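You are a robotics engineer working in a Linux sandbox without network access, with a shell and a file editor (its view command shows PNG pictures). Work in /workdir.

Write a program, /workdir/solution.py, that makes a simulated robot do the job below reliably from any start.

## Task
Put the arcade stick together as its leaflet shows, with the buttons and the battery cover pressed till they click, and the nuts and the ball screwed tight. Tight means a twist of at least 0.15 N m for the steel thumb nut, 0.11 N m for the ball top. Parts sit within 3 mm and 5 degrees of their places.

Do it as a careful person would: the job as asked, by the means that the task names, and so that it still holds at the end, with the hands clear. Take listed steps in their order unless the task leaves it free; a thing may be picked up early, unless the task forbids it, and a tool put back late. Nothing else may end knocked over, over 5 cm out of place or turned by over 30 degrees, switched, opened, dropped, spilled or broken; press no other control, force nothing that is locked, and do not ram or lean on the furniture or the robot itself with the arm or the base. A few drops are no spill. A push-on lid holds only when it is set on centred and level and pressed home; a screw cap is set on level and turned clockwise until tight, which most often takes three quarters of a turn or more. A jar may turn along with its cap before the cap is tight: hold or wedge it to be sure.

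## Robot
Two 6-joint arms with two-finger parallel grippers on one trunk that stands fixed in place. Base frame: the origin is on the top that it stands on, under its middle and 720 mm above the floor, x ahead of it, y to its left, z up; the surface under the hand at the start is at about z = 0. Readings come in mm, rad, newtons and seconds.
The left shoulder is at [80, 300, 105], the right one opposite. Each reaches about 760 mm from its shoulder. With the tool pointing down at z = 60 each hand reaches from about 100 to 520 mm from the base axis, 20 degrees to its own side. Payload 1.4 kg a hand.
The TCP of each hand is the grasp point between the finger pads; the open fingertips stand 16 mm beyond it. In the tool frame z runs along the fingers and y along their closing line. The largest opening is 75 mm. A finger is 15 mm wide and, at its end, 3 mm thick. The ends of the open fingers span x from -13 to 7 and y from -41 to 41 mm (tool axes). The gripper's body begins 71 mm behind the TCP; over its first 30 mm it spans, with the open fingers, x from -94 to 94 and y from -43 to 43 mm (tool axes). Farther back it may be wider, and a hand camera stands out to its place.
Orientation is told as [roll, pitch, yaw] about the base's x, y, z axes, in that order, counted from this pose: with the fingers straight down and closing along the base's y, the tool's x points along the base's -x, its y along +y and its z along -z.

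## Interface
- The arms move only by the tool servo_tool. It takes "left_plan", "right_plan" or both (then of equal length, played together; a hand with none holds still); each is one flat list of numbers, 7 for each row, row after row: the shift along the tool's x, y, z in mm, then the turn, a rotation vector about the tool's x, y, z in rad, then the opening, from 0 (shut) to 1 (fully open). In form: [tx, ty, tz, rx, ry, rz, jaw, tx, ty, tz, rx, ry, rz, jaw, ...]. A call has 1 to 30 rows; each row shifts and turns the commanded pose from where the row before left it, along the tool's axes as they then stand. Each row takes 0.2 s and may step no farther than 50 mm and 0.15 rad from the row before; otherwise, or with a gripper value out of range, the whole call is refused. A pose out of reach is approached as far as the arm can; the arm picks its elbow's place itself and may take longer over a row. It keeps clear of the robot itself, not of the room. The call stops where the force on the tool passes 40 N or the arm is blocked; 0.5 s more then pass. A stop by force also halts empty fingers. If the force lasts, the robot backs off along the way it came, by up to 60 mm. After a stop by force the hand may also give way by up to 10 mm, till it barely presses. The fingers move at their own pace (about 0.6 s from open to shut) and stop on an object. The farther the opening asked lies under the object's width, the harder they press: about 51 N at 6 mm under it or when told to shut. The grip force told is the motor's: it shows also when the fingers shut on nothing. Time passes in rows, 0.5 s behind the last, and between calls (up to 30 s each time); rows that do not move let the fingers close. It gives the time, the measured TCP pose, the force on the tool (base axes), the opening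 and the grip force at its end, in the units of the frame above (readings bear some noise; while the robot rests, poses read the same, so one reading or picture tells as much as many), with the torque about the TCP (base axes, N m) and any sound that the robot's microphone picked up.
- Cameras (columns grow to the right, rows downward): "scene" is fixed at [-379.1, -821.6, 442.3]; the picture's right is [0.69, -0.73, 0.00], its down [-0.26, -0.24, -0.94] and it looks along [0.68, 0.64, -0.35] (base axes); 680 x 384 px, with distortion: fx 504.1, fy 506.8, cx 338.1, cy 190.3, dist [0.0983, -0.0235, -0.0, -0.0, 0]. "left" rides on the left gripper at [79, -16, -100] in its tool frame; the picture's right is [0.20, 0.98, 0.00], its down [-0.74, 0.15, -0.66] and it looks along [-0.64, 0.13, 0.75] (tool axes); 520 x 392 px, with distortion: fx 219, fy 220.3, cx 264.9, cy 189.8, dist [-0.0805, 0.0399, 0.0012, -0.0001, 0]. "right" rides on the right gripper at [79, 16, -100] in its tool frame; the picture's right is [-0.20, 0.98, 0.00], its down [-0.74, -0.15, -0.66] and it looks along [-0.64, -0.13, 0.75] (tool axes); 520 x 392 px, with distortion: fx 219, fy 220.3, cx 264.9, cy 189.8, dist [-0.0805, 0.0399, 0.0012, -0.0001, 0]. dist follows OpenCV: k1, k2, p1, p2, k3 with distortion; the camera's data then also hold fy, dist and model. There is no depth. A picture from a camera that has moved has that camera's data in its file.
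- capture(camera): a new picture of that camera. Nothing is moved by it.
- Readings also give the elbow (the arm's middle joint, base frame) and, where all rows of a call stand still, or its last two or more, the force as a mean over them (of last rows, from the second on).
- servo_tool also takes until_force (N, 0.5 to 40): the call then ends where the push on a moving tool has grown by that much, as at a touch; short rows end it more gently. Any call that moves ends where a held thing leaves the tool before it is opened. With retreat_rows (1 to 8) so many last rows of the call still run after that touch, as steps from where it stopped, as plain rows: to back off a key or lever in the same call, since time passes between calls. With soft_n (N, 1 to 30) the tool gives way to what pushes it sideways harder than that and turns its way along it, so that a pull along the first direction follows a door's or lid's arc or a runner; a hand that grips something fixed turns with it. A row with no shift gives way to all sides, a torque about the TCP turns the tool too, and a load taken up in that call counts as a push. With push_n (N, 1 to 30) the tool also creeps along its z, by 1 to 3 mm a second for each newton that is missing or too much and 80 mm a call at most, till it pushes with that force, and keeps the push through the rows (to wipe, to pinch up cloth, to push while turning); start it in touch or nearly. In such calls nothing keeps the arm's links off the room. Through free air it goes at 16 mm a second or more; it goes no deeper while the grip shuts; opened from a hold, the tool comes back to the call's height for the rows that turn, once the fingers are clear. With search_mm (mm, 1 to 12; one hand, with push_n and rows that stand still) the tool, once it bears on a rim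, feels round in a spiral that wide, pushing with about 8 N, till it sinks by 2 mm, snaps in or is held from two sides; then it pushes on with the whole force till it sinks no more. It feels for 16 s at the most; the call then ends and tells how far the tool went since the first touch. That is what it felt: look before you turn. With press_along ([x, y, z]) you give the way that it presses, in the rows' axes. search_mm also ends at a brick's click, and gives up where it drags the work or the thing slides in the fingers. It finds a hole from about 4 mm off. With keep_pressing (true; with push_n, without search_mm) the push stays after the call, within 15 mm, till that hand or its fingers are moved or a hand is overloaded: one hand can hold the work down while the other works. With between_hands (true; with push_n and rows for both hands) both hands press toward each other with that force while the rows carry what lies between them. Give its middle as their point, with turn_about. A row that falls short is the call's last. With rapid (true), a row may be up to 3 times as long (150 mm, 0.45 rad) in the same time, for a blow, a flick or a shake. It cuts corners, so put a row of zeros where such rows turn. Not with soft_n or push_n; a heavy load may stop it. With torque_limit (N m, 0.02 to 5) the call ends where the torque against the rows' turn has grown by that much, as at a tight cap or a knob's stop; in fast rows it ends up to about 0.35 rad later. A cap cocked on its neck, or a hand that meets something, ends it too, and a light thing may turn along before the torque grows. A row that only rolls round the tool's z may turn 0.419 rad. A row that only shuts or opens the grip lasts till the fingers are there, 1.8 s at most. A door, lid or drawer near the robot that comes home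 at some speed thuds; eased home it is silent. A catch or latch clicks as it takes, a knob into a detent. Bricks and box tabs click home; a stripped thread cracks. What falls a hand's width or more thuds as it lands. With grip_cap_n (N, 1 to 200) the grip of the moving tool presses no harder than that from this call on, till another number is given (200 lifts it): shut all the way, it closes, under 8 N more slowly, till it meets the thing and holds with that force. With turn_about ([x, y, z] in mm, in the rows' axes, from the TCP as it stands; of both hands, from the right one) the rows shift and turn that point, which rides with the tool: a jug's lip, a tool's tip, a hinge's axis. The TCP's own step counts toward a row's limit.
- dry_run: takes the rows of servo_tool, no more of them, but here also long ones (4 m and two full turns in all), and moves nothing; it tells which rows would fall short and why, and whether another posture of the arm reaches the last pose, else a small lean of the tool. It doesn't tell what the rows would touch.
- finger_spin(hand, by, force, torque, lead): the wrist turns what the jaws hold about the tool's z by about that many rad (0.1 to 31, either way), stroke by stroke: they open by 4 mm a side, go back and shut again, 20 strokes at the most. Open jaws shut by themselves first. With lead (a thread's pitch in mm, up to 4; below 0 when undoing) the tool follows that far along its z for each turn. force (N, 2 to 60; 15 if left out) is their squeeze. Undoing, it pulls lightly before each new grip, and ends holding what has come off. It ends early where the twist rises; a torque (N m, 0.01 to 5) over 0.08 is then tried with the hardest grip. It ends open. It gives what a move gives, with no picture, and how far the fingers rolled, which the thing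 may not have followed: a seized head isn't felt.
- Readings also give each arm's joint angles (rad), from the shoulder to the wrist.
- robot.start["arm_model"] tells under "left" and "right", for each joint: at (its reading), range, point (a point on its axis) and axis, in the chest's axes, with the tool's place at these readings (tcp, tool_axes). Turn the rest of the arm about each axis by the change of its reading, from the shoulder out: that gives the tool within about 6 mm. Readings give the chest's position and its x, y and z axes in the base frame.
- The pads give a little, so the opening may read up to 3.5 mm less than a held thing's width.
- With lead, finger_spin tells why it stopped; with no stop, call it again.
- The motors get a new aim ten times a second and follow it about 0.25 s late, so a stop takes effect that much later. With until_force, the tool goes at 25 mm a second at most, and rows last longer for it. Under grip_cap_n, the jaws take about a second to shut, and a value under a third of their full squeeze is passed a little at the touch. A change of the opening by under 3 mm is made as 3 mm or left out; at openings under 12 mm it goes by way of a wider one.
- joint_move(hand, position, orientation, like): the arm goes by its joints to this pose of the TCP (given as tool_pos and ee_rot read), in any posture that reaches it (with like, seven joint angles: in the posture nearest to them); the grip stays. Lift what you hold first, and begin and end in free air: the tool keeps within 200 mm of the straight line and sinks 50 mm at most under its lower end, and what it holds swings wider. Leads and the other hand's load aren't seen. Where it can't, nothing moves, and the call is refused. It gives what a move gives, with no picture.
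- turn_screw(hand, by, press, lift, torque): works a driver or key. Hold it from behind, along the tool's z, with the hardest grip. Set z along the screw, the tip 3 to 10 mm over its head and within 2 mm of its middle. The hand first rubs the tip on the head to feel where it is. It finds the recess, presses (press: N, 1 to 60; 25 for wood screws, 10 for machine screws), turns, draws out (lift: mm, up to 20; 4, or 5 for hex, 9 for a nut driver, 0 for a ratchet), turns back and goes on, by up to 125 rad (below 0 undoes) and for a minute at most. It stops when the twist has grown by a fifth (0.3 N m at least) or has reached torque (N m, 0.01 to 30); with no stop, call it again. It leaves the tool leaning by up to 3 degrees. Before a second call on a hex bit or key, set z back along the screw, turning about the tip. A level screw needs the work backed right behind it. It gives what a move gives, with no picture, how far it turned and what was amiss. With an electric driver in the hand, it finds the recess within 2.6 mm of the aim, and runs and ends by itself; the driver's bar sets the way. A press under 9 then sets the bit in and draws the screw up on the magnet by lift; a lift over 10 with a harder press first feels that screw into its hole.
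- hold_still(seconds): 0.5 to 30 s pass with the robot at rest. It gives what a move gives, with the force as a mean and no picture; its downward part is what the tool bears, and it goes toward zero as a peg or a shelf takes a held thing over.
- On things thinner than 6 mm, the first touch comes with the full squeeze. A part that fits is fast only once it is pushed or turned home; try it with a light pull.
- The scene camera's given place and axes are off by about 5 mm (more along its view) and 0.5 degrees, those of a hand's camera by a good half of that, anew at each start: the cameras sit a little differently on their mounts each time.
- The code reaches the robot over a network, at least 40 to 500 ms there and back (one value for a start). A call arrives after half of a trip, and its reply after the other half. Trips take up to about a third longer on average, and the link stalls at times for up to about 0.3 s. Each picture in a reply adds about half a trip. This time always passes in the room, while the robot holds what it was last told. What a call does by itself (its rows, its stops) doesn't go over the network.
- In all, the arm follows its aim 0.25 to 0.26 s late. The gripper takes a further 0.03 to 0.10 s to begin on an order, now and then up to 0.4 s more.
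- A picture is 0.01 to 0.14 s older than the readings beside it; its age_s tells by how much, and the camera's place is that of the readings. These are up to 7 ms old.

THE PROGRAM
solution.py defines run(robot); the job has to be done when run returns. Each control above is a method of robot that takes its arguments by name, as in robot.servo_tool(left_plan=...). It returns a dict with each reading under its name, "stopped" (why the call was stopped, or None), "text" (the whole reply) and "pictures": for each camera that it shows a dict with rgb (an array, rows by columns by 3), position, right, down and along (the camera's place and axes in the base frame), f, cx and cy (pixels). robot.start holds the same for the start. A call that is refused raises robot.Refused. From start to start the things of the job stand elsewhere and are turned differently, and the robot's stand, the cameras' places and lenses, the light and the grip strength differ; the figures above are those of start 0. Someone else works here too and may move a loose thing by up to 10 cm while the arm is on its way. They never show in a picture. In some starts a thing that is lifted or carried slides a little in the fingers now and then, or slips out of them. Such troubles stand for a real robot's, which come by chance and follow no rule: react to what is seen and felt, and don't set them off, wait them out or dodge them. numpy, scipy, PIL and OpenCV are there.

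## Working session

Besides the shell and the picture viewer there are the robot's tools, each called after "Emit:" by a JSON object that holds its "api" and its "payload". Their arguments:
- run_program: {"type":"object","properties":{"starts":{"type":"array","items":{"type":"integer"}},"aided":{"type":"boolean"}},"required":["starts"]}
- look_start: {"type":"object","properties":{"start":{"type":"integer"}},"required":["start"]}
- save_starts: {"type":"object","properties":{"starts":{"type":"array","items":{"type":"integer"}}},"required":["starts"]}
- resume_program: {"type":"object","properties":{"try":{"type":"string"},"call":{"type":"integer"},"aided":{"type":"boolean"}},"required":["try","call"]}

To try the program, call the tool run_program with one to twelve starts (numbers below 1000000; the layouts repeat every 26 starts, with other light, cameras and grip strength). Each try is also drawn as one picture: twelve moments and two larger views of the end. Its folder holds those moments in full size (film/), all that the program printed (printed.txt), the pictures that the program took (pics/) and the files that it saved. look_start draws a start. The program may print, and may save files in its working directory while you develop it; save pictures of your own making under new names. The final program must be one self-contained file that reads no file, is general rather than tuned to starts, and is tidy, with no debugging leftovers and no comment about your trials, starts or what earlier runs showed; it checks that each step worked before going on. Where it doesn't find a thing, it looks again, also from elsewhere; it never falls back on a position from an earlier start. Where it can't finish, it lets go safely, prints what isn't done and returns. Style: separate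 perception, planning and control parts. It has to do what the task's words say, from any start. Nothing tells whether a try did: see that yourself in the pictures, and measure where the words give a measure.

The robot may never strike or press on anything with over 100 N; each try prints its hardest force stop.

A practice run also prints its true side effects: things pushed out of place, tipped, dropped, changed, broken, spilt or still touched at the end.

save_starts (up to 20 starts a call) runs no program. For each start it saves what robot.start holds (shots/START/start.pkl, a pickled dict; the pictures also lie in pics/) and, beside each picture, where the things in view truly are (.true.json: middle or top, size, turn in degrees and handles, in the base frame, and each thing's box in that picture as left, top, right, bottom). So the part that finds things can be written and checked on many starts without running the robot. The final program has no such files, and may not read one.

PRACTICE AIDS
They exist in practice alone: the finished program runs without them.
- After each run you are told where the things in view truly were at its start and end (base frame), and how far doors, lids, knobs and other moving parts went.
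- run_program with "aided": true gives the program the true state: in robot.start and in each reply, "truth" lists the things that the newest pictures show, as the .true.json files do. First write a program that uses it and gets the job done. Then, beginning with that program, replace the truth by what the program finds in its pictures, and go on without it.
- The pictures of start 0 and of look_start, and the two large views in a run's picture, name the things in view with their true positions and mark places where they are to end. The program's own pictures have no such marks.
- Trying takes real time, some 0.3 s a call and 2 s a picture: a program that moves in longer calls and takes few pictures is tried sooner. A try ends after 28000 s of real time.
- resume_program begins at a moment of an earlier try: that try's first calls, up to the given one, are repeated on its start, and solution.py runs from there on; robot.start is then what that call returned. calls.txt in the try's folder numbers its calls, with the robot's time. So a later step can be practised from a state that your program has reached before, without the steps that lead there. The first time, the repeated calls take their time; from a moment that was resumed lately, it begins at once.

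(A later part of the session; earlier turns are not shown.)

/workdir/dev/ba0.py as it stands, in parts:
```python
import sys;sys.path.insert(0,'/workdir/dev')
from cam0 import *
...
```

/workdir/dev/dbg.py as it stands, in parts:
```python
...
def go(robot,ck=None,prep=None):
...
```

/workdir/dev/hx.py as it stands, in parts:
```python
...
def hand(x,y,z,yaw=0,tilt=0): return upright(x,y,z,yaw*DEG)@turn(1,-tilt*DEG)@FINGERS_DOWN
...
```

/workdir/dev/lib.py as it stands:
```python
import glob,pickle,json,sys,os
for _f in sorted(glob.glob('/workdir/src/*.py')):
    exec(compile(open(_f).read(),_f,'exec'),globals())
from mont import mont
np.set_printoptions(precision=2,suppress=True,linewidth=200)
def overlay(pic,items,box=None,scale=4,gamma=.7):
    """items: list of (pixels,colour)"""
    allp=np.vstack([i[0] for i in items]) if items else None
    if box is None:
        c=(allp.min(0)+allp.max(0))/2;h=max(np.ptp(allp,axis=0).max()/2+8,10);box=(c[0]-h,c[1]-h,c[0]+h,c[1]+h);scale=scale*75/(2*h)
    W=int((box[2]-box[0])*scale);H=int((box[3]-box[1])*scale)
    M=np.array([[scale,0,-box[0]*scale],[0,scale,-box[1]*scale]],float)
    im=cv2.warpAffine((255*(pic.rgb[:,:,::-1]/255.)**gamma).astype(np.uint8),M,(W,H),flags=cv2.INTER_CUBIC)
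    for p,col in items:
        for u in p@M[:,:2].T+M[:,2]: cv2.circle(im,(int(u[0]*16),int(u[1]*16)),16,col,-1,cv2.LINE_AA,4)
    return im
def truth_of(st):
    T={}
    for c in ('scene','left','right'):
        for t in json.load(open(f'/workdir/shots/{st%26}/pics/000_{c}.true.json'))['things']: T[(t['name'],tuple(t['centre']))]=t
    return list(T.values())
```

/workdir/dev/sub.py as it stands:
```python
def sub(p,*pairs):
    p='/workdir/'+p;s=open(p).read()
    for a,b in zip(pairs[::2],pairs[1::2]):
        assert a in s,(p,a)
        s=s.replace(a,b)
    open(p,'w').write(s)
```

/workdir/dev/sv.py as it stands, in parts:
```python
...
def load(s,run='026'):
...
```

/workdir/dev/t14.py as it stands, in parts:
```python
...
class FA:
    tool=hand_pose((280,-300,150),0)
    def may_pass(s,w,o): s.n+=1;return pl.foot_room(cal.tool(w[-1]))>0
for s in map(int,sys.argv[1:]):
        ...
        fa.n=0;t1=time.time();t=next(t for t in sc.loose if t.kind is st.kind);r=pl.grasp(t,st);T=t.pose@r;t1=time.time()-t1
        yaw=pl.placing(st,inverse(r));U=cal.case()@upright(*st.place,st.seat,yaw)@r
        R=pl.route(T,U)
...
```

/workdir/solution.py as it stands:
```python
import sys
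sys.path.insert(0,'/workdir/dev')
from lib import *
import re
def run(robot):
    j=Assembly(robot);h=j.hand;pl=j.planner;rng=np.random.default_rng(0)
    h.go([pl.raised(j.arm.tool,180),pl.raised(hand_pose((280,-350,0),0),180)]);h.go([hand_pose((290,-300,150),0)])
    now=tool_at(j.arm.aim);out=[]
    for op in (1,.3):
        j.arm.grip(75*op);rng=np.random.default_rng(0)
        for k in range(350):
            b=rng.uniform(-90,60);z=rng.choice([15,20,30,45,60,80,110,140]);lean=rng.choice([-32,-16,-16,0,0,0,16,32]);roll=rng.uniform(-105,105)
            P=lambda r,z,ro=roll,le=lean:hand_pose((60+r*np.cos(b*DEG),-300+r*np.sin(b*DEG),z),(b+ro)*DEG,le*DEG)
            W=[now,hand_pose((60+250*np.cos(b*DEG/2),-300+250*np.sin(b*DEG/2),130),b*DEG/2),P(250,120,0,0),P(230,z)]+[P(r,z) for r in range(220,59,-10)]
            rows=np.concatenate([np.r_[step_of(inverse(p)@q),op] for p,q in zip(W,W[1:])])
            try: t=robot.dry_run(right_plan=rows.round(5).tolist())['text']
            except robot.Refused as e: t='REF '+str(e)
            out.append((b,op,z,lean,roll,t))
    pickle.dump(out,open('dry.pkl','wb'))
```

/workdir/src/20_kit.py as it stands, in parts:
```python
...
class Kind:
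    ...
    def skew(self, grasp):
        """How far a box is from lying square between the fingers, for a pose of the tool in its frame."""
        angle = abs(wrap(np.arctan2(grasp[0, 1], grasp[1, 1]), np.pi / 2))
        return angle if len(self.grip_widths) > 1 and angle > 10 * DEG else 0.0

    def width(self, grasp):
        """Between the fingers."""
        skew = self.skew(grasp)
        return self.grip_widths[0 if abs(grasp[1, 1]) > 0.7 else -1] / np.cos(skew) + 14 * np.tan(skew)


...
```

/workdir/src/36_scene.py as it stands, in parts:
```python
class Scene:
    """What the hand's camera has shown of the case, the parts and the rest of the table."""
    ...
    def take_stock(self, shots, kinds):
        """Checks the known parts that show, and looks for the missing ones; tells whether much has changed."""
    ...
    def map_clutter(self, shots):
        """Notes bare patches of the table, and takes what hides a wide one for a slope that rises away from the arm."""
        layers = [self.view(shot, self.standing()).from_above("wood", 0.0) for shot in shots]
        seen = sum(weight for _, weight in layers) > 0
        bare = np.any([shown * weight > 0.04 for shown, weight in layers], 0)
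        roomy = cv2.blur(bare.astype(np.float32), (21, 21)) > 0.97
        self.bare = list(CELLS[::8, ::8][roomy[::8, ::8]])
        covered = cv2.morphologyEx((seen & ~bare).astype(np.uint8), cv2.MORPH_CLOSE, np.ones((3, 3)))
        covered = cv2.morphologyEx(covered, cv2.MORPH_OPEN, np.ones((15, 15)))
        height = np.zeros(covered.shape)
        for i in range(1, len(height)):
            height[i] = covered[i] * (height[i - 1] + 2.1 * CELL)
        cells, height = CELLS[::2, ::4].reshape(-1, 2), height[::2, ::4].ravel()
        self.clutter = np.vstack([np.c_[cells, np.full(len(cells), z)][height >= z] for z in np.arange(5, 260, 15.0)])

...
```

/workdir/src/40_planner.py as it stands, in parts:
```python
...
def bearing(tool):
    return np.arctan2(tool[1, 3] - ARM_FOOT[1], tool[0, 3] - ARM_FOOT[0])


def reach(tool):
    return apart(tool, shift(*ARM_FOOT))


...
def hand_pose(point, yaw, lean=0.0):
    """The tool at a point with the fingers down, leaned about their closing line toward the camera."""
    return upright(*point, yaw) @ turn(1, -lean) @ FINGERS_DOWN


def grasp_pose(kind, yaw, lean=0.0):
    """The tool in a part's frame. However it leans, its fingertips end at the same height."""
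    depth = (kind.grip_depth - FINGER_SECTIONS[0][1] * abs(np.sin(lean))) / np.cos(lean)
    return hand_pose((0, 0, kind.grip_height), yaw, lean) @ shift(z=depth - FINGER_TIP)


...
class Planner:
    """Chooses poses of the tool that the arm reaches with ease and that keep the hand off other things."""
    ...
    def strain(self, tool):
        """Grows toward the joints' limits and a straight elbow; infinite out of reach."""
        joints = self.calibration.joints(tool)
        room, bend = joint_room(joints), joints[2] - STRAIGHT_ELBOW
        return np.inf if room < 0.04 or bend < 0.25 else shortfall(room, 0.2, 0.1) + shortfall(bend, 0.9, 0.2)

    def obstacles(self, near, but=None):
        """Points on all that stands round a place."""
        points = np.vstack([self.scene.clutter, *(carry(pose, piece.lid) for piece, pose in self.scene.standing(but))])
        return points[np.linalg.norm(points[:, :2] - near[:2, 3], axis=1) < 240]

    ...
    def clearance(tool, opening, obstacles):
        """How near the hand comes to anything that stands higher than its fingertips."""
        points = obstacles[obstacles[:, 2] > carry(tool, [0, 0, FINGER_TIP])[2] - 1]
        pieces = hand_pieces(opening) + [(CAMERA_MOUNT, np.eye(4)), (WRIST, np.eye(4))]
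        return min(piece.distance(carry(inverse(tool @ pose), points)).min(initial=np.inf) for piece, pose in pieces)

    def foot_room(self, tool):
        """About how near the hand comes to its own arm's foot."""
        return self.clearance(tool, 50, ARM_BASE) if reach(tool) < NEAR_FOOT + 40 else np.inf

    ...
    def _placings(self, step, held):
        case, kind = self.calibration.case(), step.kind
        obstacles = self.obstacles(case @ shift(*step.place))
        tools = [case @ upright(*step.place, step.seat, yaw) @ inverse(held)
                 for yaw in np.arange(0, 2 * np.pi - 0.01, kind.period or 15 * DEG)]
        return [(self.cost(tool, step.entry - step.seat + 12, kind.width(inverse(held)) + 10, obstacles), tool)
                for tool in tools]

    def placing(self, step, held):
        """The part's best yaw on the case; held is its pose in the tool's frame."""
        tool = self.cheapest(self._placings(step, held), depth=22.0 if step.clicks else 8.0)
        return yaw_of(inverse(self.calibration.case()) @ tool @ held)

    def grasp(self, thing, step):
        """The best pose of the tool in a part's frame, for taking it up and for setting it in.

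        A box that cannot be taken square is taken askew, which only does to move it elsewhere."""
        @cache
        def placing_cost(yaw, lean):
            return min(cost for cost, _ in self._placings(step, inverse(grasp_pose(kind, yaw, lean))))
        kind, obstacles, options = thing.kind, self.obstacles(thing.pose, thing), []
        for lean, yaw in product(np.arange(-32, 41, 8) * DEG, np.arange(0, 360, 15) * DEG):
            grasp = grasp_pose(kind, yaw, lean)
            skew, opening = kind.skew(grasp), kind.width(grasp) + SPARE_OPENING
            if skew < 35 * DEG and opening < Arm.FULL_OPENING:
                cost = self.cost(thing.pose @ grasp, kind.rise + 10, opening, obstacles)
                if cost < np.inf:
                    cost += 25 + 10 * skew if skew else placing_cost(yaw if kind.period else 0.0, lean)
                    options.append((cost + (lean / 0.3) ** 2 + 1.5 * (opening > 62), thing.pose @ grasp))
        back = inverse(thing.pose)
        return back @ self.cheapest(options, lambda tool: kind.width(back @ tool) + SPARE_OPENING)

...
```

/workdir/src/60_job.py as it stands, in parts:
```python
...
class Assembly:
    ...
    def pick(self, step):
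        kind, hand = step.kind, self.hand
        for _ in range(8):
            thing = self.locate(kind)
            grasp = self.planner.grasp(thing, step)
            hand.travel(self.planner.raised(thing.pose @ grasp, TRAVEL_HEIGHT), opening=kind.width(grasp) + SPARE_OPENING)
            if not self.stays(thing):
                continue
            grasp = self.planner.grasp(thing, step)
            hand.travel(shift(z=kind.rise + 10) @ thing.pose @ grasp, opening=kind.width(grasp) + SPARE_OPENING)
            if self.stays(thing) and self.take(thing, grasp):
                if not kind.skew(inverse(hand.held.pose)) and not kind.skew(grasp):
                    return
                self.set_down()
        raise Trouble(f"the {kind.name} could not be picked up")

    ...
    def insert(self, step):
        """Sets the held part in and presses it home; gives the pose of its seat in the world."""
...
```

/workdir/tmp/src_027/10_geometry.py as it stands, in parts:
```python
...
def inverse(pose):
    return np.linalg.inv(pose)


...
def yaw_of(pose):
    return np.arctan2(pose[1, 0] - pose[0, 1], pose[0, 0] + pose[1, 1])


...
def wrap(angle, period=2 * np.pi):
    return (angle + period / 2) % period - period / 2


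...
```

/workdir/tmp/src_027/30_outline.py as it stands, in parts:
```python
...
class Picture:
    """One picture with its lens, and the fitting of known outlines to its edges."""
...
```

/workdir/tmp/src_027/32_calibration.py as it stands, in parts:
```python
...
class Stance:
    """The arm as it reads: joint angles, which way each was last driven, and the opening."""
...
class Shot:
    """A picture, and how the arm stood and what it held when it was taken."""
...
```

```bash
cd /workdir && cat > dev/t21.py <<'EOF'
from sv import *
import time,re
class FA:
    tool=hand_pose((280,-300,150),0)
    def may_pass(s,w,o): return True
s=int(sys.argv[1]);k=int(sys.argv[2])
L,cal,truth=load(s);sc=Scene(cal);shots=[Shot(Picture(l['data']),Stance(**l['stance'])) for l in L]
sc.take_stock(shots,[st.kind for st in LEAFLET]);sc.map_clutter(shots);fa=FA();pl=Planner(sc,fa)
if k: sc.loose=[t for t in sc.loose if t.kind is not BATTERY]
st=LEAFLET[k];t=next(t for t in sc.loose if t.kind is st.kind);O=[]
c0=pl.cheapest
pl.cheapest=lambda o,*a,**k:(O.extend(o),c0(o,*a,**k))[1]
pl.grasp(t,st)
for c,T in sorted(O,key=lambda o:o[0])[:22]:
    r=inverse(t.pose)@T
    print('%.1f r%.0f roll%.0f lean%.0f skew%.0f w%.0f cl%.0f st%.1f foot%.0f'%(c,reach(T),wrap(yaw_of(T@FINGERS_DOWN)-bearing(T))/DEG,-np.arcsin(r[2,0])/DEG,t.kind.skew(r)/DEG,t.kind.width(r),min(99,pl.clearance(T,t.kind.width(r)+12,pl.obstacles(t.pose,t))),pl.strain(T),pl.foot_room(T)),[(round(c,1),round(pl.strain(U),1),round(pl.clearance(U,40,pl.obstacles(U))),round(reach(U))) for c,U in pl._placings(st,inverse(r))] if not t.kind.skew(r) else '')
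EOF
export OMP_NUM_THREADS=1; (python dev/t21.py 1 0 > tmp/a.txt 2>&1 &  python dev/t21.py 12 0 > tmp/b.txt 2>&1; wait); cat tmp/a.txt; echo; cat tmp/b.txt; python dev/t21.py 1 1
```

```text
2.8 r133 roll-4 lean-24 skew0 w30 cl19 st0.0 foot16 [(np.float64(0.9), 0.0, 14, 305), (np.float64(0.7), 0.0, 49, 301)]
4.4 r135 roll-4 lean-32 skew0 w30 cl17 st0.0 foot16 [(inf, np.float64(0.1), 4, 305), (np.float64(0.7), 0.0, 50, 300)]
6.7 r131 roll-4 lean-16 skew0 w30 cl6 st0.0 foot14 [(np.float64(0.3), 0.0, 23, 304), (np.float64(0.8), 0.0, 48, 302)]
9.8 r128 roll85 lean-8 skew0 w54 cl7 st0.0 foot-3 [(inf, inf, 45, 301), (np.float64(0.1), 0.0, 25, 304)]
18.0 r128 roll86 lean-0 skew0 w54 cl2 st0.0 foot-2 [(inf, inf, 48, 303), (np.float64(0.0), 0.0, 36, 303)]
25.4 r129 roll-4 lean-8 skew0 w30 cl-2 st0.0 foot0 [(np.float64(0.3), 0.0, 32, 303), (np.float64(0.8), 0.0, 44, 302)]
28.8 r131 roll-18 lean-16 skew15 w35 cl15 st0.0 foot14 
29.1 r129 roll-19 lean-8 skew15 w35 cl15 st0.0 foot7 
29.9 r133 roll-18 lean-24 skew15 w35 cl16 st0.0 foot14 
30.2 r133 roll11 lean-24 skew15 w35 cl18 st0.0 foot11 
30.6 r128 roll-19 lean-0 skew15 w35 cl15 st0.0 foot-1 
31.5 r135 roll-18 lean-32 skew15 w35 cl22 st0.0 foot13 
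31.7 r135 roll11 lean-32 skew15 w35 cl16 st0.0 foot11 
31.8 r129 roll-34 lean-8 skew30 w43 cl14 st0.0 foot6 
32.4 r131 roll-33 lean-16 skew30 w43 cl15 st0.0 foot7 
33.4 r132 roll-33 lean-24 skew30 w43 cl17 st0.0 foot7 
33.4 r132 roll25 lean-24 skew30 w43 cl13 st0.0 foot7 
34.0 r127 roll-19 lean8 skew15 w35 cl11 st0.0 foot-8 
34.1 r130 roll69 lean-24 skew15 w60 cl17 st0.0 foot-0 
34.6 r128 roll71 lean-0 skew15 w60 cl9 st0.0 foot-2 
34.8 r128 roll71 lean-8 skew15 w60 cl9 st0.0 foot-2 
34.9 r134 roll-32 lean-32 skew30 w43 cl17 st0.0 foot7 

34.1 r105 roll15 lean-32 skew15 w60 cl13 st0.0 foot8 
37.5 r98 roll89 lean-24 skew30 w43 cl8 st0.0 foot2 
38.5 r98 roll90 lean-16 skew30 w43 cl7 st0.0 foot1 
43.5 r97 roll104 lean-24 skew15 w35 cl3 st0.0 foot-3 
46.4 r98 roll87 lean-32 skew30 w43 cl3 st0.0 foot4 
47.3 r104 roll-27 lean-32 skew30 w43 cl3 st0.0 foot-1 
48.0 r103 roll-27 lean-24 skew30 w43 cl2 st0.0 foot-2 
49.4 r98 roll91 lean-8 skew30 w43 cl0 st0.0 foot0 
50.1 r103 roll-41 lean-32 skew15 w35 cl0 st0.0 foot-3 
51.1 r97 roll105 lean-16 skew15 w35 cl-1 st0.0 foot-4 
51.9 r97 roll103 lean-32 skew15 w35 cl-1 st0.0 foot1 
53.6 r103 roll44 lean-32 skew15 w60 cl-1 st0.0 foot5 
53.9 r103 roll16 lean-24 skew15 w60 cl-2 st0.0 foot1 
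56.3 r98 roll106 lean-8 skew15 w35 cl-3 st0.0 foot-6 
inf r104 roll30 lean-32 skew0 w54 cl9 st0.0 foot7 [(inf, inf, 21, 293), (inf, inf, 8, 306)]
inf r103 roll30 lean-24 skew0 w54 cl-3 st0.0 foot-2 [(inf, inf, 23, 295), (inf, inf, 10, 304)]
10.8 r93 roll90 lean-8 skew0 w38 cl6 st0.0 foot-4 [(np.float64(0.8), 0.0, 45, 302), (np.float64(0.3), 0.0, 33, 303)]
11.3 r93 roll89 lean-16 skew0 w38 cl7 st0.0 foot-7 [(np.float64(0.8), 0.0, 49, 302), (np.float64(0.3), 0.0, 25, 304)]
12.9 r93 roll-91 lean16 skew0 w38 cl8 st0.0 foot-14 [(np.float64(0.3), 0.0, 52, 302), (np.float64(2.9), np.float64(2.1), 40, 304)]
12.9 r93 roll-90 lean8 skew0 w38 cl6 st0.0 foot-10 [(np.float64(0.3), 0.0, 48, 302), (np.float64(1.1), np.float64(0.3), 41, 303)]
13.4 r93 roll-92 lean24 skew0 w38 cl8 st0.5 foot-13 [(np.float64(0.3), 0.0, 55, 301), (inf, inf, 39, 304)]
13.5 r93 roll91 lean-0 skew0 w38 cl4 st0.0 foot-5 [(np.float64(0.8), 0.0, 42, 303), (np.float64(0.3), 0.0, 41, 303)]
15.7 r93 roll91 lean8 skew0 w38 cl4 st0.0 foot-10 [(np.float64(1.1), np.float64(0.3), 41, 303), (np.float64(0.3), 0.0, 48, 302)]
16.8 r93 roll-89 lean-0 skew0 w38 cl2 st0.0 foot-5 [(np.float64(0.3), 0.0, 41, 303), (np.float64(0.8), 0.0, 42, 303)]
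17.6 r93 roll87 lean-32 skew0 w38 cl6 st0.0 foot-13 [(np.float64(0.7), 0.0, 50, 301), (np.float64(6.5), np.float64(0.1), 6, 305)]
17.9 r93 roll88 lean-24 skew0 w38 cl3 st0.0 foot-8 [(np.float64(0.8), 0.0, 49, 301), (np.float64(0.3), 0.0, 16, 304)]
20.8 r93 roll92 lean16 skew0 w38 cl2 st0.0 foot-14 [(np.float64(2.9), np.float64(2.1), 40, 304), (np.float64(0.3), 0.0, 52, 302)]
23.9 r93 roll-89 lean-8 skew0 w38 cl-1 st0.0 foot-3 [(np.float64(0.3), 0.0, 33, 303), (np.float64(0.8), 0.0, 45, 302)]
25.2 r93 roll93 lean24 skew0 w38 cl1 st0.3 foot-12 [(inf, inf, 39, 304), (np.float64(0.3), 0.0, 55, 301)]
41.4 r93 roll76 lean8 skew15 w43 cl4 st0.0 foot-6 
42.4 r92 roll-103 lean-16 skew15 w43 cl4 st0.0 foot-7 
42.6 r93 roll76 lean-0 skew15 w43 cl3 st0.0 foot-4 
43.6 r93 roll-104 lean-8 skew15 w43 cl3 st0.0 foot-9 
44.0 r92 roll-77 lean24 skew15 w43 cl7 st0.0 foot-17 
44.5 r92 roll-76 lean16 skew15 w43 cl4 st0.0 foot-12 
44.8 r92 roll77 lean16 skew15 w43 cl4 st0.0 foot-12 
46.3 r93 roll75 lean-8 skew15 w43 cl0 st0.0 foot2 
46.4 r93 roll-104 lean-0 skew15 w43 cl3 st0.0 foot-13 
```

View /workdir/tmp/m1.png

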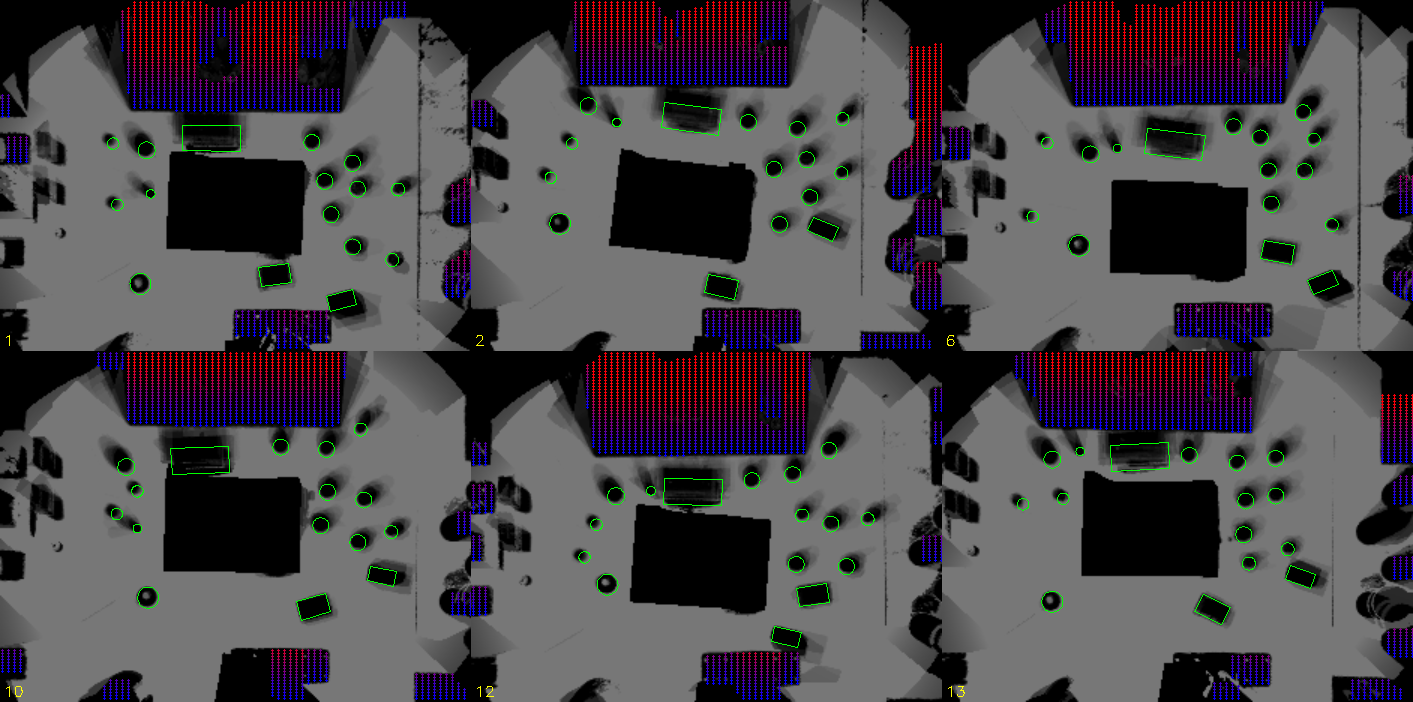

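```bash
cd /workdir && cat > /tmp/e4.py <<'EOF'
import sys;sys.path.insert(0,'/workdir/dev')
from sub import sub
sub('src/36_scene.py','''        covered = cv2.morphologyEx((seen & ~bare).astype(np.uint8), cv2.MORPH_CLOSE, np.ones((3, 3)))
''','''        own_foot = (np.abs(CELLS - ARM_FOOT[:2]) < (80, 135)).all(-1)
        covered = cv2.morphologyEx((seen & ~bare & ~own_foot).astype(np.uint8), cv2.MORPH_CLOSE, np.ones((3, 3)))
''')
sub('src/40_planner.py','''    def placing(self, step, held):''','''    def placing_cost(self, step, held):
        return np.inf if step.kind.skew(inverse(held)) else min(cost for cost, _ in self._placings(step, held))

    def placing(self, step, held):''',
'''        A box that cannot be taken square is taken askew, which only does to move it elsewhere."""
        @cache
        def placing_cost(yaw, lean):
            return min(cost for cost, _ in self._placings(step, inverse(grasp_pose(kind, yaw, lean))))
''','''        If need be it is one that only does to move the part elsewhere, such as a box taken askew."""
        @cache
        def afterwards(yaw, lean):
            cost = self.placing_cost(step, inverse(grasp_pose(kind, yaw, lean)))
            return cost if cost < np.inf else 25.0
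''','cost += 25 + 10 * skew if skew else placing_cost(yaw if kind.period else 0.0, lean)','cost += 10 * skew + afterwards(yaw if kind.period else 0.0, lean)')
sub('src/60_job.py','if not kind.skew(inverse(hand.held.pose)) and not kind.skew(grasp):','if not kind.skew(grasp) and self.planner.placing_cost(step, hand.held.pose) < np.inf:')
sub('dev/t14.py',"return pl.foot_room(cal.tool(w[-1]))>0","return pl.foot_room(cal.tool(w[-1]))>-8","yaw=pl.placing(st,inverse(r));","yaw=pl.placing(st,inverse(r)) if pl.placing_cost(st,inverse(r))<np.inf else 0;")
EOF
python /tmp/e4.py; export OMP_NUM_THREADS=1; (python dev/t14.py 1 6 > tmp/a.txt 2>&1 &  python dev/t14.py 12 13 > tmp/b.txt 2>&1; wait); cat tmp/a.txt tmp/b.txt
```

```text
sweep z [155, 155, 155, 155, 155, 155, 155, 155, 155, 155] [150, 165, 160, 120, 125, 130, 110, 120] bare 326
1 15.6s
battery p t0.4 n1 r131 roll-4 lean-16 skew0 cl27 st0.0 foot14| roll68 footinf[60, 90, 120, 148, 148, 148, 112, 82, 62]
battery c t0.4 n2 r93 roll90 lean-8 skew0 cl6 st0.0 foot-4| roll68 footinf park [ 121. -103.] 1.5s[37, 67, 97, 127, 128, 148, 148, 113, 83, 63]
green but t0.8 n1 r292 roll17 lean-0 skew0 cl15 st0.0 footinf| roll0 foot87
red butto t0.9 n1 r234 roll-5 lean-0 skew0 cl23 st0.0 foot60| roll-8 foot89
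purple bu t0.8 n1 r346 roll-6 lean-0 skew0 cl41 st0.0 footinf| roll-1 foot33
orange bu t1.0 n1 r362 roll25 lean-0 skew0 cl14 st0.0 footinf| roll-16 foot37
blue butt t1.0 n2 r206 roll-1 lean-0 skew0 cl34 st0.0 foot59| roll-15 foot47
joystick  t1.1 n0 r391 roll69 lean-0 skew0 cl35 st0.0 footinf| roll-41 footinf park [ 264. -464.] 1.1s
thumb nut t0.8 n0 r484 roll2 lean16 skew0 cl22 st0.0 footinf| roll28 foot59 stroke 119
thumb nut t0.5 n0 r401 roll5 lean-0 skew0 cl30 st0.0 footinf| roll9 footinf stroke 210
ball top t0.5 n0 r433 roll7 lean8 skew0 cl24 st0.0 footinf| roll4 footinf stroke 238
sweep z [155, 155, 155, 155, 155, 155, 155, 155, 155, 155] [150, 165, 160, 120, 125, 130, 110, 120] bare 329
6 15.0s
battery p t0.4 n1 r215 roll1 lean-0 skew0 cl29 st0.0 foot63| roll66 foot110
battery c t0.4 n1 r176 roll-61 lean-0 skew0 cl43 st0.0 foot43| roll66 foot111 park [ 336. -560.] 1.5s[36, 66, 96, 126, 148, 148, 148, 112, 82, 62]
green but t1.1 n1 r389 roll-72 lean-0 skew0 cl19 st0.0 footinf| roll3 foot43
yellow bu t0.7 n1 r340 roll-1 lean-0 skew0 cl27 st0.0 footinf| roll-12 foot45
red butto t0.8 n1 r253 roll7 lean-0 skew0 cl18 st0.0 foot86| roll-11 foot54
purple bu t0.7 n1 r445 roll-9 lean8 skew0 cl23 st0.0 footinf| roll-43 foot27
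orange bu t0.9 n1 r374 roll-34 lean-0 skew0 cl14 st0.0 footinf| roll-33 foot22
blue butt t0.8 n1 r314 roll2 lean-0 skew0 cl28 st0.0 footinf| roll-21 foot17
joystick  t0.9 n0 r366 roll-52 lean-0 skew0 cl17 st0.0 footinf| roll13 foot97 park [ 288. -464.] 0.8s
thumb nut t0.5 n1 r432 roll-1 lean8 skew0 cl50 st0.0 footinf| roll-55 foot70 stroke 126
thumb nut t0.4 n0 r499 roll120 lean-8 skew0 cl39 st0.5 footinf| roll-25 footinf stroke 210
ball top t0.7 n0 r424 roll7 lean8 skew0 cl29 st0.0 footinf| roll-2 foot95 stroke 238
sweep z [155, 155, 155, 155, 155, 155, 155, 155, 155, 155] [150, 165, 160, 120, 125, 130, 110, 120] bare 352
12 16.0s
battery p t0.3 n1 r98 roll-58 lean-0 skew0 cl44 st0.0 foot-3| roll64 footinf[59, 89, 119, 148, 148, 148, 111, 81, 61]
battery c t0.2 n1 r196 roll-43 lean-0 skew0 cl18 st0.0 foot51| roll64 footinf park [ 168. -512.] 1.1s[36, 66, 96, 126, 148, 148, 148, 112, 82, 62]
green but t1.0 n1 r381 roll-0 lean8 skew0 cl14 st0.0 footinf| roll-4 foot60
yellow bu t0.9 n1 r336 roll-2 lean-0 skew0 cl40 st0.0 footinf| roll-16 foot78
red butto t0.9 n1 r232 roll7 lean-0 skew0 cl24 st0.0 foot66| roll-13 foot89
purple bu t0.7 n1 r466 roll-11 lean16 skew0 cl18 st0.0 footinf| roll-37 foot43
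orange bu t0.9 n1 r403 roll-48 lean-0 skew0 cl18 st0.0 footinf| roll-22 foot33
blue butt t0.7 n1 r283 roll-3 lean-0 skew0 cl19 st0.0 footinf| roll-21 foot47
joystick  t1.1 n0 r379 roll-34 lean8 skew0 cl22 st0.0 footinf| roll30 footinf park [ 288. -440.] 1.5s
thumb nut t0.7 n0 r406 roll4 lean-0 skew0 cl37 st0.0 footinf| roll-52 foot93 stroke 119
thumb nut t0.7 n0 r428 roll58 lean-0 skew0 cl30 st0.0 footinf| roll6 footinf stroke 203
ball top t0.7 n0 r444 roll-38 lean8 skew0 cl20 st0.0 footinf| roll-0 footinf stroke 238
sweep z [155, 155, 155, 155, 155, 155, 155, 155, 155, 155] [150, 165, 160, 120, 125, 130, 110, 120] bare 409
13 12.2s
battery c t0.4 n1 r127 roll54 lean-0 skew0 cl12 st0.0 foot22| roll64 footinf park [ 192. -464.] 1.5s[36, 66, 96, 126, 148, 148, 148, 112, 82, 62]
white but t0.7 n1 r223 roll-2 lean-0 skew0 cl25 st0.0 foot65| roll-7 footinf
joystick  t0.4 n0 r460 roll-3 lean16 skew0 cl19 st0.0 footinf| roll64 footinf park [ 263. -391.] 1.1s
thumb nut t0.4 n0 r517 roll-5 lean24 skew0 cl20 st0.0 footinf| roll14 footinf stroke 112
thumb nut t0.7 n0 r469 roll48 lean16 skew0 cl13 st0.0 footinf| roll-7 footinf stroke 210
ball top t0.3 n0 r541 roll-24 lean32 skew0 cl17 st0.0 footinf| roll4 footinf stroke 238
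```

```bash
cd /workdir && cat > tmp/debug_solution.py <<'EOF'
import sys
sys.path.insert(0,'/workdir/dev')
import dbg
def run(robot): dbg.go(robot)
EOF
cp tmp/debug_solution.py solution.py; cd tmp && python -c "
import sys;sys.path.insert(0,'/workdir/dev')
import dbg" && echo ok
```

```text
ok
```

Emit:
{"api": "run_program", "payload": {"starts": [1,12,14,18,3,4,8,10,13,16,2,24], "aided": true}}

```text
start 1: the simulator could not run this start; take another

start 12: the simulator could not run this start; take another

start 14: the program ran to its end; ended at 1199 s after 598 calls; force stops 0; side effects: none; picture: runs/030_start14/film.png
truly, at the start (base frame, mm): arcade stick case middle [297.0, -214.0, 32.0], turned -88.0 degrees; joystick unit middle [433.0, -137.0, 38.0], turned 2.0 degrees; shaft sleeve middle [264.0, -7.0, 17.0], turned -85.0 degrees; dust washer middle [157.0, -72.0, 6.0], turned -95.0 degrees; battery pack middle [172.0, -520.0, 17.0], turned -84.0 degrees; battery cover middle [132.0, -384.0, 7.0], turned -63.0 degrees; white arcade button middle [403.0, -465.0, 14.0], turned -109.0 degrees; white arcade button middle [382.0, -522.0, 14.0], turned -94.0 degrees; red arcade button middle [289.0, -403.0, 14.0], turned -98.0 degrees; yellow arcade button middle [337.0, -462.0, 14.0], turned -92.0 degrees; green arcade button middle [349.0, -403.0, 14.0], turned -95.0 degrees; blue arcade button middle [246.0, -461.0, 14.0], turned -65.0 degrees; orange arcade button middle [416.0, -401.0, 14.0], turned -86.0 degrees; purple arcade button middle [489.0, -456.0, 14.0], turned -92.0 degrees; steel thumb nut middle [164.0, 0.0, 5.0], turned -104.0 degrees; steel thumb nut middle [308.0, 83.0, 5.0], turned -74.0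 degrees
truly, at the end (base frame, mm): arcade stick case middle [317.0, -91.0, 32.0], turned -12.0 degrees; joystick unit middle [229.0, -81.0, 62.0], turned 169.0 degrees; white arcade button middle [434.0, -51.0, 45.0], turned -1.0 degrees; white arcade button middle [391.0, -42.0, 45.0], turned 14.0 degrees; red arcade button middle [321.0, -90.0, 45.0], turned 26.0 degrees; yellow arcade button middle [370.0, -92.0, 45.0], turned 16.0 degrees; green arcade button middle [417.0, -104.0, 45.0], turned -3.0 degrees; blue arcade button middle [307.0, -142.0, 45.0], turned 73.0 degrees; orange arcade button middle [355.0, -144.0, 45.0], turned 37.0 degrees; purple arcade button middle [402.0, -156.0, 45.0], turned 76.0 degrees; steel thumb nut middle [238.0, -38.0, 58.0], turned 135.0 degrees; cover plate middle [408.0, 350.0, 7.0], turned -90.0 degrees; switchboard base middle [303.0, 350.0, 37.0], turned -90.0 degrees; red indicator module middle [398.0, 145.0, 19.0], turned -90.0 degrees; rocker module middle [318.0, 145.0, 19.0], turned -90.0 degrees; switchboard leaflet middle [569.0, 420.0, 133.0], turned -90.0 degrees
GAVEUP the thumb nut is not on its thread
Trying again: the case has moved.
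The arcade stick is put together.
clock 1198.4 calls 598

start 18: the simulator could not run this start; take another

start 3: the simulator could not run this start; take another

start 4: the program ran to its end; ended at 1380 s after 768 calls; force stops 0; side effects: none; picture: runs/030_start4/film.png
truly, at the start (base frame, mm): arcade stick case middle [251.0, -213.0, 32.0], turned -94.0 degrees; joystick unit middle [415.0, -250.0, 38.0], turned 26.0 degrees; shaft sleeve middle [359.0, -40.0, 17.0], turned -61.0 degrees; dust washer middle [117.0, -25.0, 6.0], turned -73.0 degrees; battery pack middle [115.0, -424.0, 17.0], turned -125.0 degrees; battery cover middle [187.0, -420.0, 7.0], turned -101.0 degrees; white arcade button middle [261.0, -518.0, 14.0], turned -78.0 degrees; white arcade button middle [341.0, -531.0, 14.0], turned -78.0 degrees; red arcade button middle [287.0, -393.0, 14.0], turned -89.0 degrees; yellow arcade button middle [357.0, -461.0, 14.0], turned -105.0 degrees; green arcade button middle [359.0, -398.0, 14.0], turned -96.0 degrees; blue arcade button middle [290.0, -465.0, 14.0], turned -72.0 degrees; orange arcade button middle [432.0, -378.0, 14.0], turned -99.0 degrees; purple arcade button middle [432.0, -482.0, 14.0], turned -71.0 degrees; steel thumb nut middle [294.0, 16.0, 5.0], turned -86.0 degrees; steel thumb nut middle [428.0, -83.0, 5.0], turned -66.0 degrees
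truly, at the end (base frame, mm): arcade stick case middle [251.0, -214.0, 32.0], turned -94.0 degrees; joystick unit middle [248.0, -125.0, 62.0], turned 86.0 degrees; dust washer middle [248.0, -124.0, 60.0], turned -107.0 degrees; battery cover middle [310.0, -204.0, 53.0], turned 86.0 degrees; white arcade button middle [306.0, -324.0, 45.0], turned -37.0 degrees; white arcade button middle [309.0, -280.0, 45.0], turned -22.0 degrees; red arcade button middle [252.0, -218.0, 45.0], turned -63.0 degrees; yellow arcade button middle [257.0, -266.0, 45.0], turned -80.0 degrees; green arcade button middle [251.0, -314.0, 45.0], turned -85.0 degrees; blue arcade button middle [199.0, -210.0, 45.0], turned -31.0 degrees; orange arcade button middle [203.0, -258.0, 45.0], turned -58.0 degrees; purple arcade button middle [198.0, -306.0, 45.0], turned -136.0 degrees; steel thumb nut middle [293.0, -128.0, 58.0], turned -117.0 degrees; steel thumb nut middle [205.0, -122.0, 58.0], turned -80.0 degrees; ball top middle [248.0, -125.0, 106.0], turned -130.0 degrees; cover plate middle [408.0, 350.0, 7.0], turned -90.0 degrees
The arcade stick is put together.
clock 1379.9 calls 768

start 8: the program ran to its end; ended at 1545 s after 895 calls; force stops 0; side effects: none; picture: runs/030_start8/film.png
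truly, at the start (base frame, mm): arcade stick case middle [345.0, -192.0, 32.0], turned -89.0 degrees; joystick unit middle [482.0, -175.0, 38.0], turned -3.0 degrees; shaft sleeve middle [401.0, -1.0, 17.0], turned -101.0 degrees; dust washer middle [217.0, 3.0, 6.0], turned -58.0 degrees; battery pack middle [165.0, -391.0, 17.0], turned -124.0 degrees; battery cover middle [241.0, -442.0, 7.0], turned -115.0 degrees; white arcade button middle [367.0, -525.0, 14.0], turned -117.0 degrees; white arcade button middle [295.0, -517.0, 14.0], turned -65.0 degrees; red arcade button middle [328.0, -394.0, 14.0], turned -81.0 degrees; yellow arcade button middle [408.0, -448.0, 14.0], turned -88.0 degrees; green arcade button middle [388.0, -366.0, 14.0], turned -99.0 degrees; blue arcade button middle [313.0, -455.0, 14.0], turned -74.0 degrees; orange arcade button middle [488.0, -350.0, 14.0], turned -59.0 degrees; purple arcade button middle [504.0, -471.0, 14.0], turned -108.0 degrees; steel thumb nut middle [357.0, 51.0, 5.0], turned -101.0 degrees; steel thumb nut middle [467.0, 40.0, 5.0], turned -101.0 degrees
truly, at the end (base frame, mm): arcade stick case middle [329.0, -204.0, 32.0], turned -81.0 degrees; joystick unit middle [308.0, -118.0, 62.0], turned 99.0 degrees; shaft sleeve middle [308.0, -118.0, 71.0], turned -93.0 degrees; dust washer middle [308.0, -118.0, 60.0], turned -63.0 degrees; battery cover middle [385.0, -181.0, 53.0], turned 99.0 degrees; white arcade button middle [401.0, -255.0, 45.0], turned -78.0 degrees; white arcade button middle [408.0, -298.0, 45.0], turned -11.0 degrees; red arcade button middle [332.0, -207.0, 45.0], turned -42.0 degrees; yellow arcade button middle [347.0, -253.0, 45.0], turned -49.0 degrees; green arcade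 button middle [353.0, -301.0, 45.0], turned -90.0 degrees; blue arcade button middle [278.0, -212.0, 45.0], turned -20.0 degrees; orange arcade button middle [293.0, -258.0, 45.0], turned -50.0 degrees; purple arcade button middle [299.0, -306.0, 45.0], turned -84.0 degrees; steel thumb nut middle [351.0, -111.0, 58.0], turned 126.0 degrees; steel thumb nut middle [264.0, -125.0, 63.0], turned -88.0 degrees; ball top middle [309.0, -118.0, 106.0], turned -16.0 degrees
Trying again: the case has moved.
Trying again: the thumb nut slipped out of the fingers.
Trying again: the case has moved.
Trying again: the thumb nut does not go in.
Trying again: the thumb nut does not go in.
Trying again: the thumb nut does not go in.
GAVEUP the thumb nut could not be set in
The arcade stick is put together.
clock 1545.3 calls 895

start 10: the simulator could not run this start; take another

start 13: the program ran to its end; ended at 1532 s after 899 calls; force stops 0; side effects: none; picture: runs/030_start13/film.png
truly, at the start (base frame, mm): arcade stick case middle [335.0, -155.0, 32.0], turned -90.0 degrees; joystick unit middle [486.0, -133.0, 38.0], turned 3.0 degrees; shaft sleeve middle [496.0, -13.0, 17.0], turned -75.0 degrees; dust washer middle [195.0, 40.0, 6.0], turned -115.0 degrees; battery pack middle [248.0, -454.0, 17.0], turned -109.0 degrees; battery cover middle [182.0, -280.0, 7.0], turned -116.0 degrees; white arcade button middle [274.0, -352.0, 14.0], turned -103.0 degrees; white arcade button middle [303.0, -429.0, 14.0], turned -80.0 degrees; red arcade button middle [332.0, -341.0, 14.0], turned -68.0 degrees; yellow arcade button middle [410.0, -405.0, 14.0], turned -95.0 degrees; green arcade button middle [490.0, -231.0, 14.0],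 turned -70.0 degrees; blue arcade button middle [399.0, -345.0, 14.0], turned -71.0 degrees; orange arcade button middle [475.0, -327.0, 14.0], turned -88.0 degrees; purple arcade button middle [485.0, -404.0, 14.0], turned -99.0 degrees; steel thumb nut middle [390.0, 101.0, 5.0], turned -109.0 degrees; ball top middle [480.0, 43.0, 16.0], turned -91.0 degrees
truly, at the end (base frame, mm): arcade stick case middle [335.0, -156.0, 32.0], turned -90.0 degrees; joystick unit middle [327.0, -69.0, 62.0], turned 90.0 degrees; shaft sleeve middle [327.0, -68.0, 71.0], turned 166.0 degrees; dust washer middle [327.0, -67.0, 60.0], turned -145.0 degrees; battery cover middle [394.0, -142.0, 53.0], turned -90.0 degrees; white arcade button middle [398.0, -262.0, 45.0], turned -88.0 degrees; white arcade button middle [398.0, -218.0, 45.0], turned -35.0 degrees; red arcade button middle [337.0, -160.0, 45.0], turned -39.0 degrees; yellow arcade button middle [345.0, -208.0, 45.0], turned -81.0 degrees; green arcade button middle [343.0, -256.0, 45.0], turned -116.0 degrees; blue arcade button middle [283.0, -156.0, 45.0], turned -56.0 degrees; orange arcade button middle [291.0, -204.0, 45.0], turned -28.0 degrees; purple arcade button middle [289.0, -252.0, 45.0], turned -69.0 degrees; steel thumb nut middle [371.0, -68.0, 58.0], turned 179.0 degrees; steel thumb nut middle [283.0, -68.0, 58.0], turned -141.0 degrees; ball top middle [327.0, -69.0, 106.0], turned -60.0 degrees
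Trying again: the ball top does not go in.
The arcade stick is put together.
clock 1532.0 calls 899

start 16: the simulator could not run this start; take another

start 2: the program ran to its end; ended at 2100 s after 1415 calls; force stops 0; side effects: none; picture: runs/030_start2/film.png
truly, at the start (base frame, mm): arcade stick case middle [292.0, -161.0, 32.0], turned -97.0 degrees; joystick unit middle [475.0, -178.0, 38.0], turned -7.0 degrees; shaft sleeve middle [466.0, -29.0, 17.0], turned -113.0 degrees; dust washer middle [263.0, 84.0, 6.0], turned -95.0 degrees; battery pack middle [254.0, -441.0, 17.0], turned -112.0 degrees; white arcade button middle [366.0, -478.0, 14.0], turned -90.0 degrees; white arcade button middle [475.0, -480.0, 14.0], turned -87.0 degrees; red arcade button middle [264.0, -355.0, 14.0], turned -112.0 degrees; yellow arcade button middle [393.0, -408.0, 14.0], turned -68.0 degrees; green arcade button middle [374.0, -343.0, 14.0], turned -74.0 degrees; blue arcade button middle [318.0, -416.0, 14.0], turned -82.0 degrees; orange arcade button middle [467.0, -292.0, 14.0], turned -121.0 degrees; purple arcade button middle [454.0, -390.0, 14.0], turned -95.0 degrees; steel thumb nut middle [355.0, 103.0, 5.0], turned -93.0 degrees; steel thumb nut middle [424.0, 61.0, 5.0], turned -65.0 degrees; ball top middle [499.0, 28.0, 16.0], turned -87.0 degrees
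truly, at the end (base frame, mm): arcade stick case middle [292.0, -161.0, 32.0], turned -97.0 degrees; joystick unit middle [293.0, -73.0, 62.0], turned 84.0 degrees; shaft sleeve middle [293.0, -73.0, 71.0], turned -92.0 degrees; dust washer middle [294.0, -73.0, 60.0], turned -58.0 degrees; battery pack middle [351.0, -154.0, 39.0], turned 83.0 degrees; white arcade button middle [347.0, -230.0, 45.0], turned -51.0 degrees; white arcade button middle [342.0, -273.0, 45.0], turned -49.0 degrees; red arcade button middle [293.0, -165.0, 45.0], turned -44.0 degrees; yellow arcade button middle [295.0, -214.0, 45.0], turned -15.0 degrees; green arcade button middle [288.0, -261.0, 45.0], turned -66.0 degrees; blue arcade button middle [240.0, -155.0, 45.0], turned 2.0 degrees; orange arcade button middle [242.0, -203.0, 45.0], turned -128.0 degrees; purple arcade button middle [235.0, -251.0, 45.0], turned -57.0 degrees; steel thumb nut middle [338.0, -78.0, 58.0], turned 179.0 degrees; steel thumb nut middle [250.0, -67.0, 58.0], turned -63.0 degrees; ball top middle [293.0, -73.0, 106.0], turned -111.0 degrees
Trying again: the hand finds no way to a place.
Trying again: the hand finds no way to a place.
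Trying again: the hand finds no way to a place.
Trying again: the hand finds no way to a place.
Trying again: the hand finds no way to a place.
Trying again: the hand finds no way to a place.
GAVEUP the battery cover could not be set in
Trying again: the ball top does not go in.
Trying again: the ball top does not go in.
The arcade stick is put together.
clock 2100.0 calls 1415

start 24: the simulator could not run this start; take another
```

```bash
cd /workdir; ls -d runs/030*; for d in runs/030_start*; do echo $d $(stat -c %y $d/solution.py | cut -c12-19) $(stat -c %y $d/debug.txt | cut -c12-19) $(tail -1 $d/debug.txt | cut -c1-100); done; cat > tmp/fix.py <<'EOF'
EOF
python dev/sm.py 030 2>&1 | cut -c1-330
```

```text
runs/030_start1
runs/030_start10
runs/030_start12
runs/030_start13
runs/030_start14
runs/030_start16
runs/030_start18
runs/030_start2
runs/030_start24
runs/030_start3
runs/030_start4
runs/030_start8
runs/030_start1 09:56:34 09:57:25 case [ 0.04 -0.69 -0.25 0.06 -0.02 -0.03] places 1
runs/030_start10 09:56:51 09:57:50 case [-0.18 -0.21 -0.04 0.02 -0.02 -0.09] places 1
runs/030_start12 09:56:35 09:57:22 case [-0.03 -0.59 -0.07 0.03 -0.05 -0.06] places 1
runs/030_start13 09:57:11 10:29:53 #899 t1532 n21 tcp [ 283.8 -379.9 169.7] y0 F [ 0.4 -0.3 0.2] Mz 0.0 w 40.7 g 0.2
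runs/030_start14 09:57:10 10:23:27 #598 t1198 n24 tcp [ 284.7 -378.7 168.8] y1 F [-0.1 0. -0.1] Mz 0.03 w 40.8 g 0.2
runs/030_start16 09:56:53 09:57:51 case [-0.27 -0.1 -0.07 0.03 -0.02 -0.06] places 1
runs/030_start18 09:56:53 09:57:53 case [-0.32 -0.09 -0.16 0.04 -0.02 -0.04] places 1
runs/030_start2 09:57:11 10:35:58 #1415 t2100 n22 tcp [ 283.2 -378.8 170.7] y1 F [-0.7 0.9 0.9] Mz 0.0 w 40.5 g 0.1
runs/030_start24 09:56:34 09:57:23 case [-0.5 -0.56 -0.23 0.08 -0.06 0.13] places 1
runs/030_start3 09:56:50 09:57:46 case [ 0.34 0.12 -0.04 0. -0.03 -0.18] places 1
runs/030_start4 09:57:12 10:26:48 #768 t1380 n22 tcp [ 283. -378.8 171.1] y1 F [-0.8 0.4 -1.2] Mz -0.01 w 40.6 g 0.0
runs/030_start8 09:56:34 10:30:12 #895 t1545 n22 tcp [ 284.7 -380.3 168.8] y1 F [-1.4 0.3 -1.4] Mz 0.04 w 40.6 g 0.0
030_start1 end t 54 survey []
030_start2 end t 2100 survey ['16 / 16']
   1 battery cover  |1x GAVEUP the battery cover could not be set in |372x may_pass False #69 r 96 73.4 |7x TROUBLE the hand finds no way to a place
   15 ball top      r4 l8 c23 PLANS4 g0.91 g0.87 set(0.5 0.2) inFAIL1 [-2.9 1. 53.9] set(0.2 1.0) inFAIL1 [-2.8 0.7 53.7] set(0.7 -1.6) inFAIL1 [ 2.4 -2.2 53.2] set(0.4 -0.4) inFAIL1 [-1.5 0.3 53.6] set(0.5 1.4) inFAIL1 [-2. 0.4 53.6] set(0.2 0.8) inFAIL1 [ 1.7 -3.1 53.3] set(0.3 0.1) inFAIL1 [-1.4 1.3 53.7] set(0.4 -0.9) inFAIL
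030_start3 end t 51 survey []
030_start4 end t 1380 survey ['16 / 16']
   5 yellow button  r-1 l-0 c36 g0.98 set(0.3 0.7) in1 [ -0.6 -0.8 -10.4] snap F14.2 z-15.9 |1x SLID [ 0.56 -0.15 34.16] axis [-2.  -0.1] 
030_start8 end t 1545 survey ['16 / 16']
   0 battery pack   r96 l-0 c61 g1.00 set(0.8 0.2) in1 [-2.2 0.1 -9.6] |1x SLID [-1.63 -0.11 41.53] axis [ 2.7 -0.9] 
   1 battery cover  r-76 l-0 c23 g0.83 set(0.5 -1.1) inFAIL1 [ 0.4 -0. 7.1] set(0.6 -0.2) inFAIL1 [ 1. -0.7 7.3] set(0.7 0.8) inFAIL1 [ 1.7 -1.5 6.9] set(0.7 -0.1) in1 [-1. 0.1 1.3] snap F13.9 z-3.5 |1x SLID [ 0.67  0.1  20.01] axis [ 4.  -0.3] 
   11 thumb nut     r2 l8 c15 PLANS6 g0.86 g0.71 g0.92 set(0.2 0.2) inFAIL1 [ 0.8 -0.6 17.3] set(0.4 -0.3) inFAIL1 [-0.3 1. 21.3] set(0.3 0.8) inFAIL1 [-0.7 -0.6 21.1] set(1.2 -0.6) inFAIL1 [-0. -0.3 21.1] set(0.4 0.2) inFAIL1 [-1. 0.1 21.3] set(0.6 0.2) inFAIL1 [-1.3 1.1 21.3] set(0.8 -0.1) inFAIL1 [-0.4 -2.1 21.3] set(0.7 0.2)
   12 thumb nut     r32 l-0 c22 g0.78 set(0.7 -0.6) in1 [-0.1 1.4 11.1] turns6.0 strokes 10 stops 2 Mz 0.39 |1x SLID [-0.49 -0.23 16.54] axis [ 0.2 -0.1] 
030_start10 end t 52 survey []
030_start12 end t 49 survey []
030_start13 end t 1532 survey ['16 / 16']
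   15 ball top      r-24 l32 c18 g0.82 set(0.5 -1.5) inFAIL1 [-1.3 3.8 53.6] set(0.8 0.3) inFAIL1 [-1.3 2.9 53.7] set(0.5 -1.3) inFAIL1 [-0.5 3.6 53.4] set(0.5 -0.2) inFAIL1 [-3.4 1.8 53.7] set(0.5 0.3) inFAIL1 [-1.8 3.3 53.4] set(0.6 -0.7) inFAIL1 [-3.9 1.6 53.4] set(1.3 0.9) inFAIL1 [-1. 2.9 53.6] set(0.3 0.9) inFAIL1 [-1.4 0.
030_start14 end t 1198 survey ['16 / 16']
   1 battery cover  r-10 l-16 c25 g0.89 set(1.7 -0.3) inFAIL1 [ 1.4 2.3 10. ] set(0.6 -0.0) in1 [-0.3 -0.1 3. ] snap F22. z-2.1 |1x may_pass False #62 r 108 73.4
   11 thumb nut     r-13 l8 c39 g0.95 set(0.6 -0.0) in1 [ 0.1 0. 12.1] |1x GAVEUP the thumb nut is not on its thread |1x TROUBLE the thumb nut is not on its thread
   12 thumb nut     r123 l-8 c15 g0.75 set(0.5 -0.4) in1 [-0.4 0.4 12.3] turns6.1 strokes 10 stops 1 Mz 0.45 |1x NEW shaft sleeve [182.  16.] 0.97; LOST s |1x LOST shaft sleeve; thumb nut d [0.4 0.1]; |1x TROUBLE the case has moved
030_start16 end t 51 survey []
030_start18 end t 55 survey []
030_start24 end t 50 survey []
```

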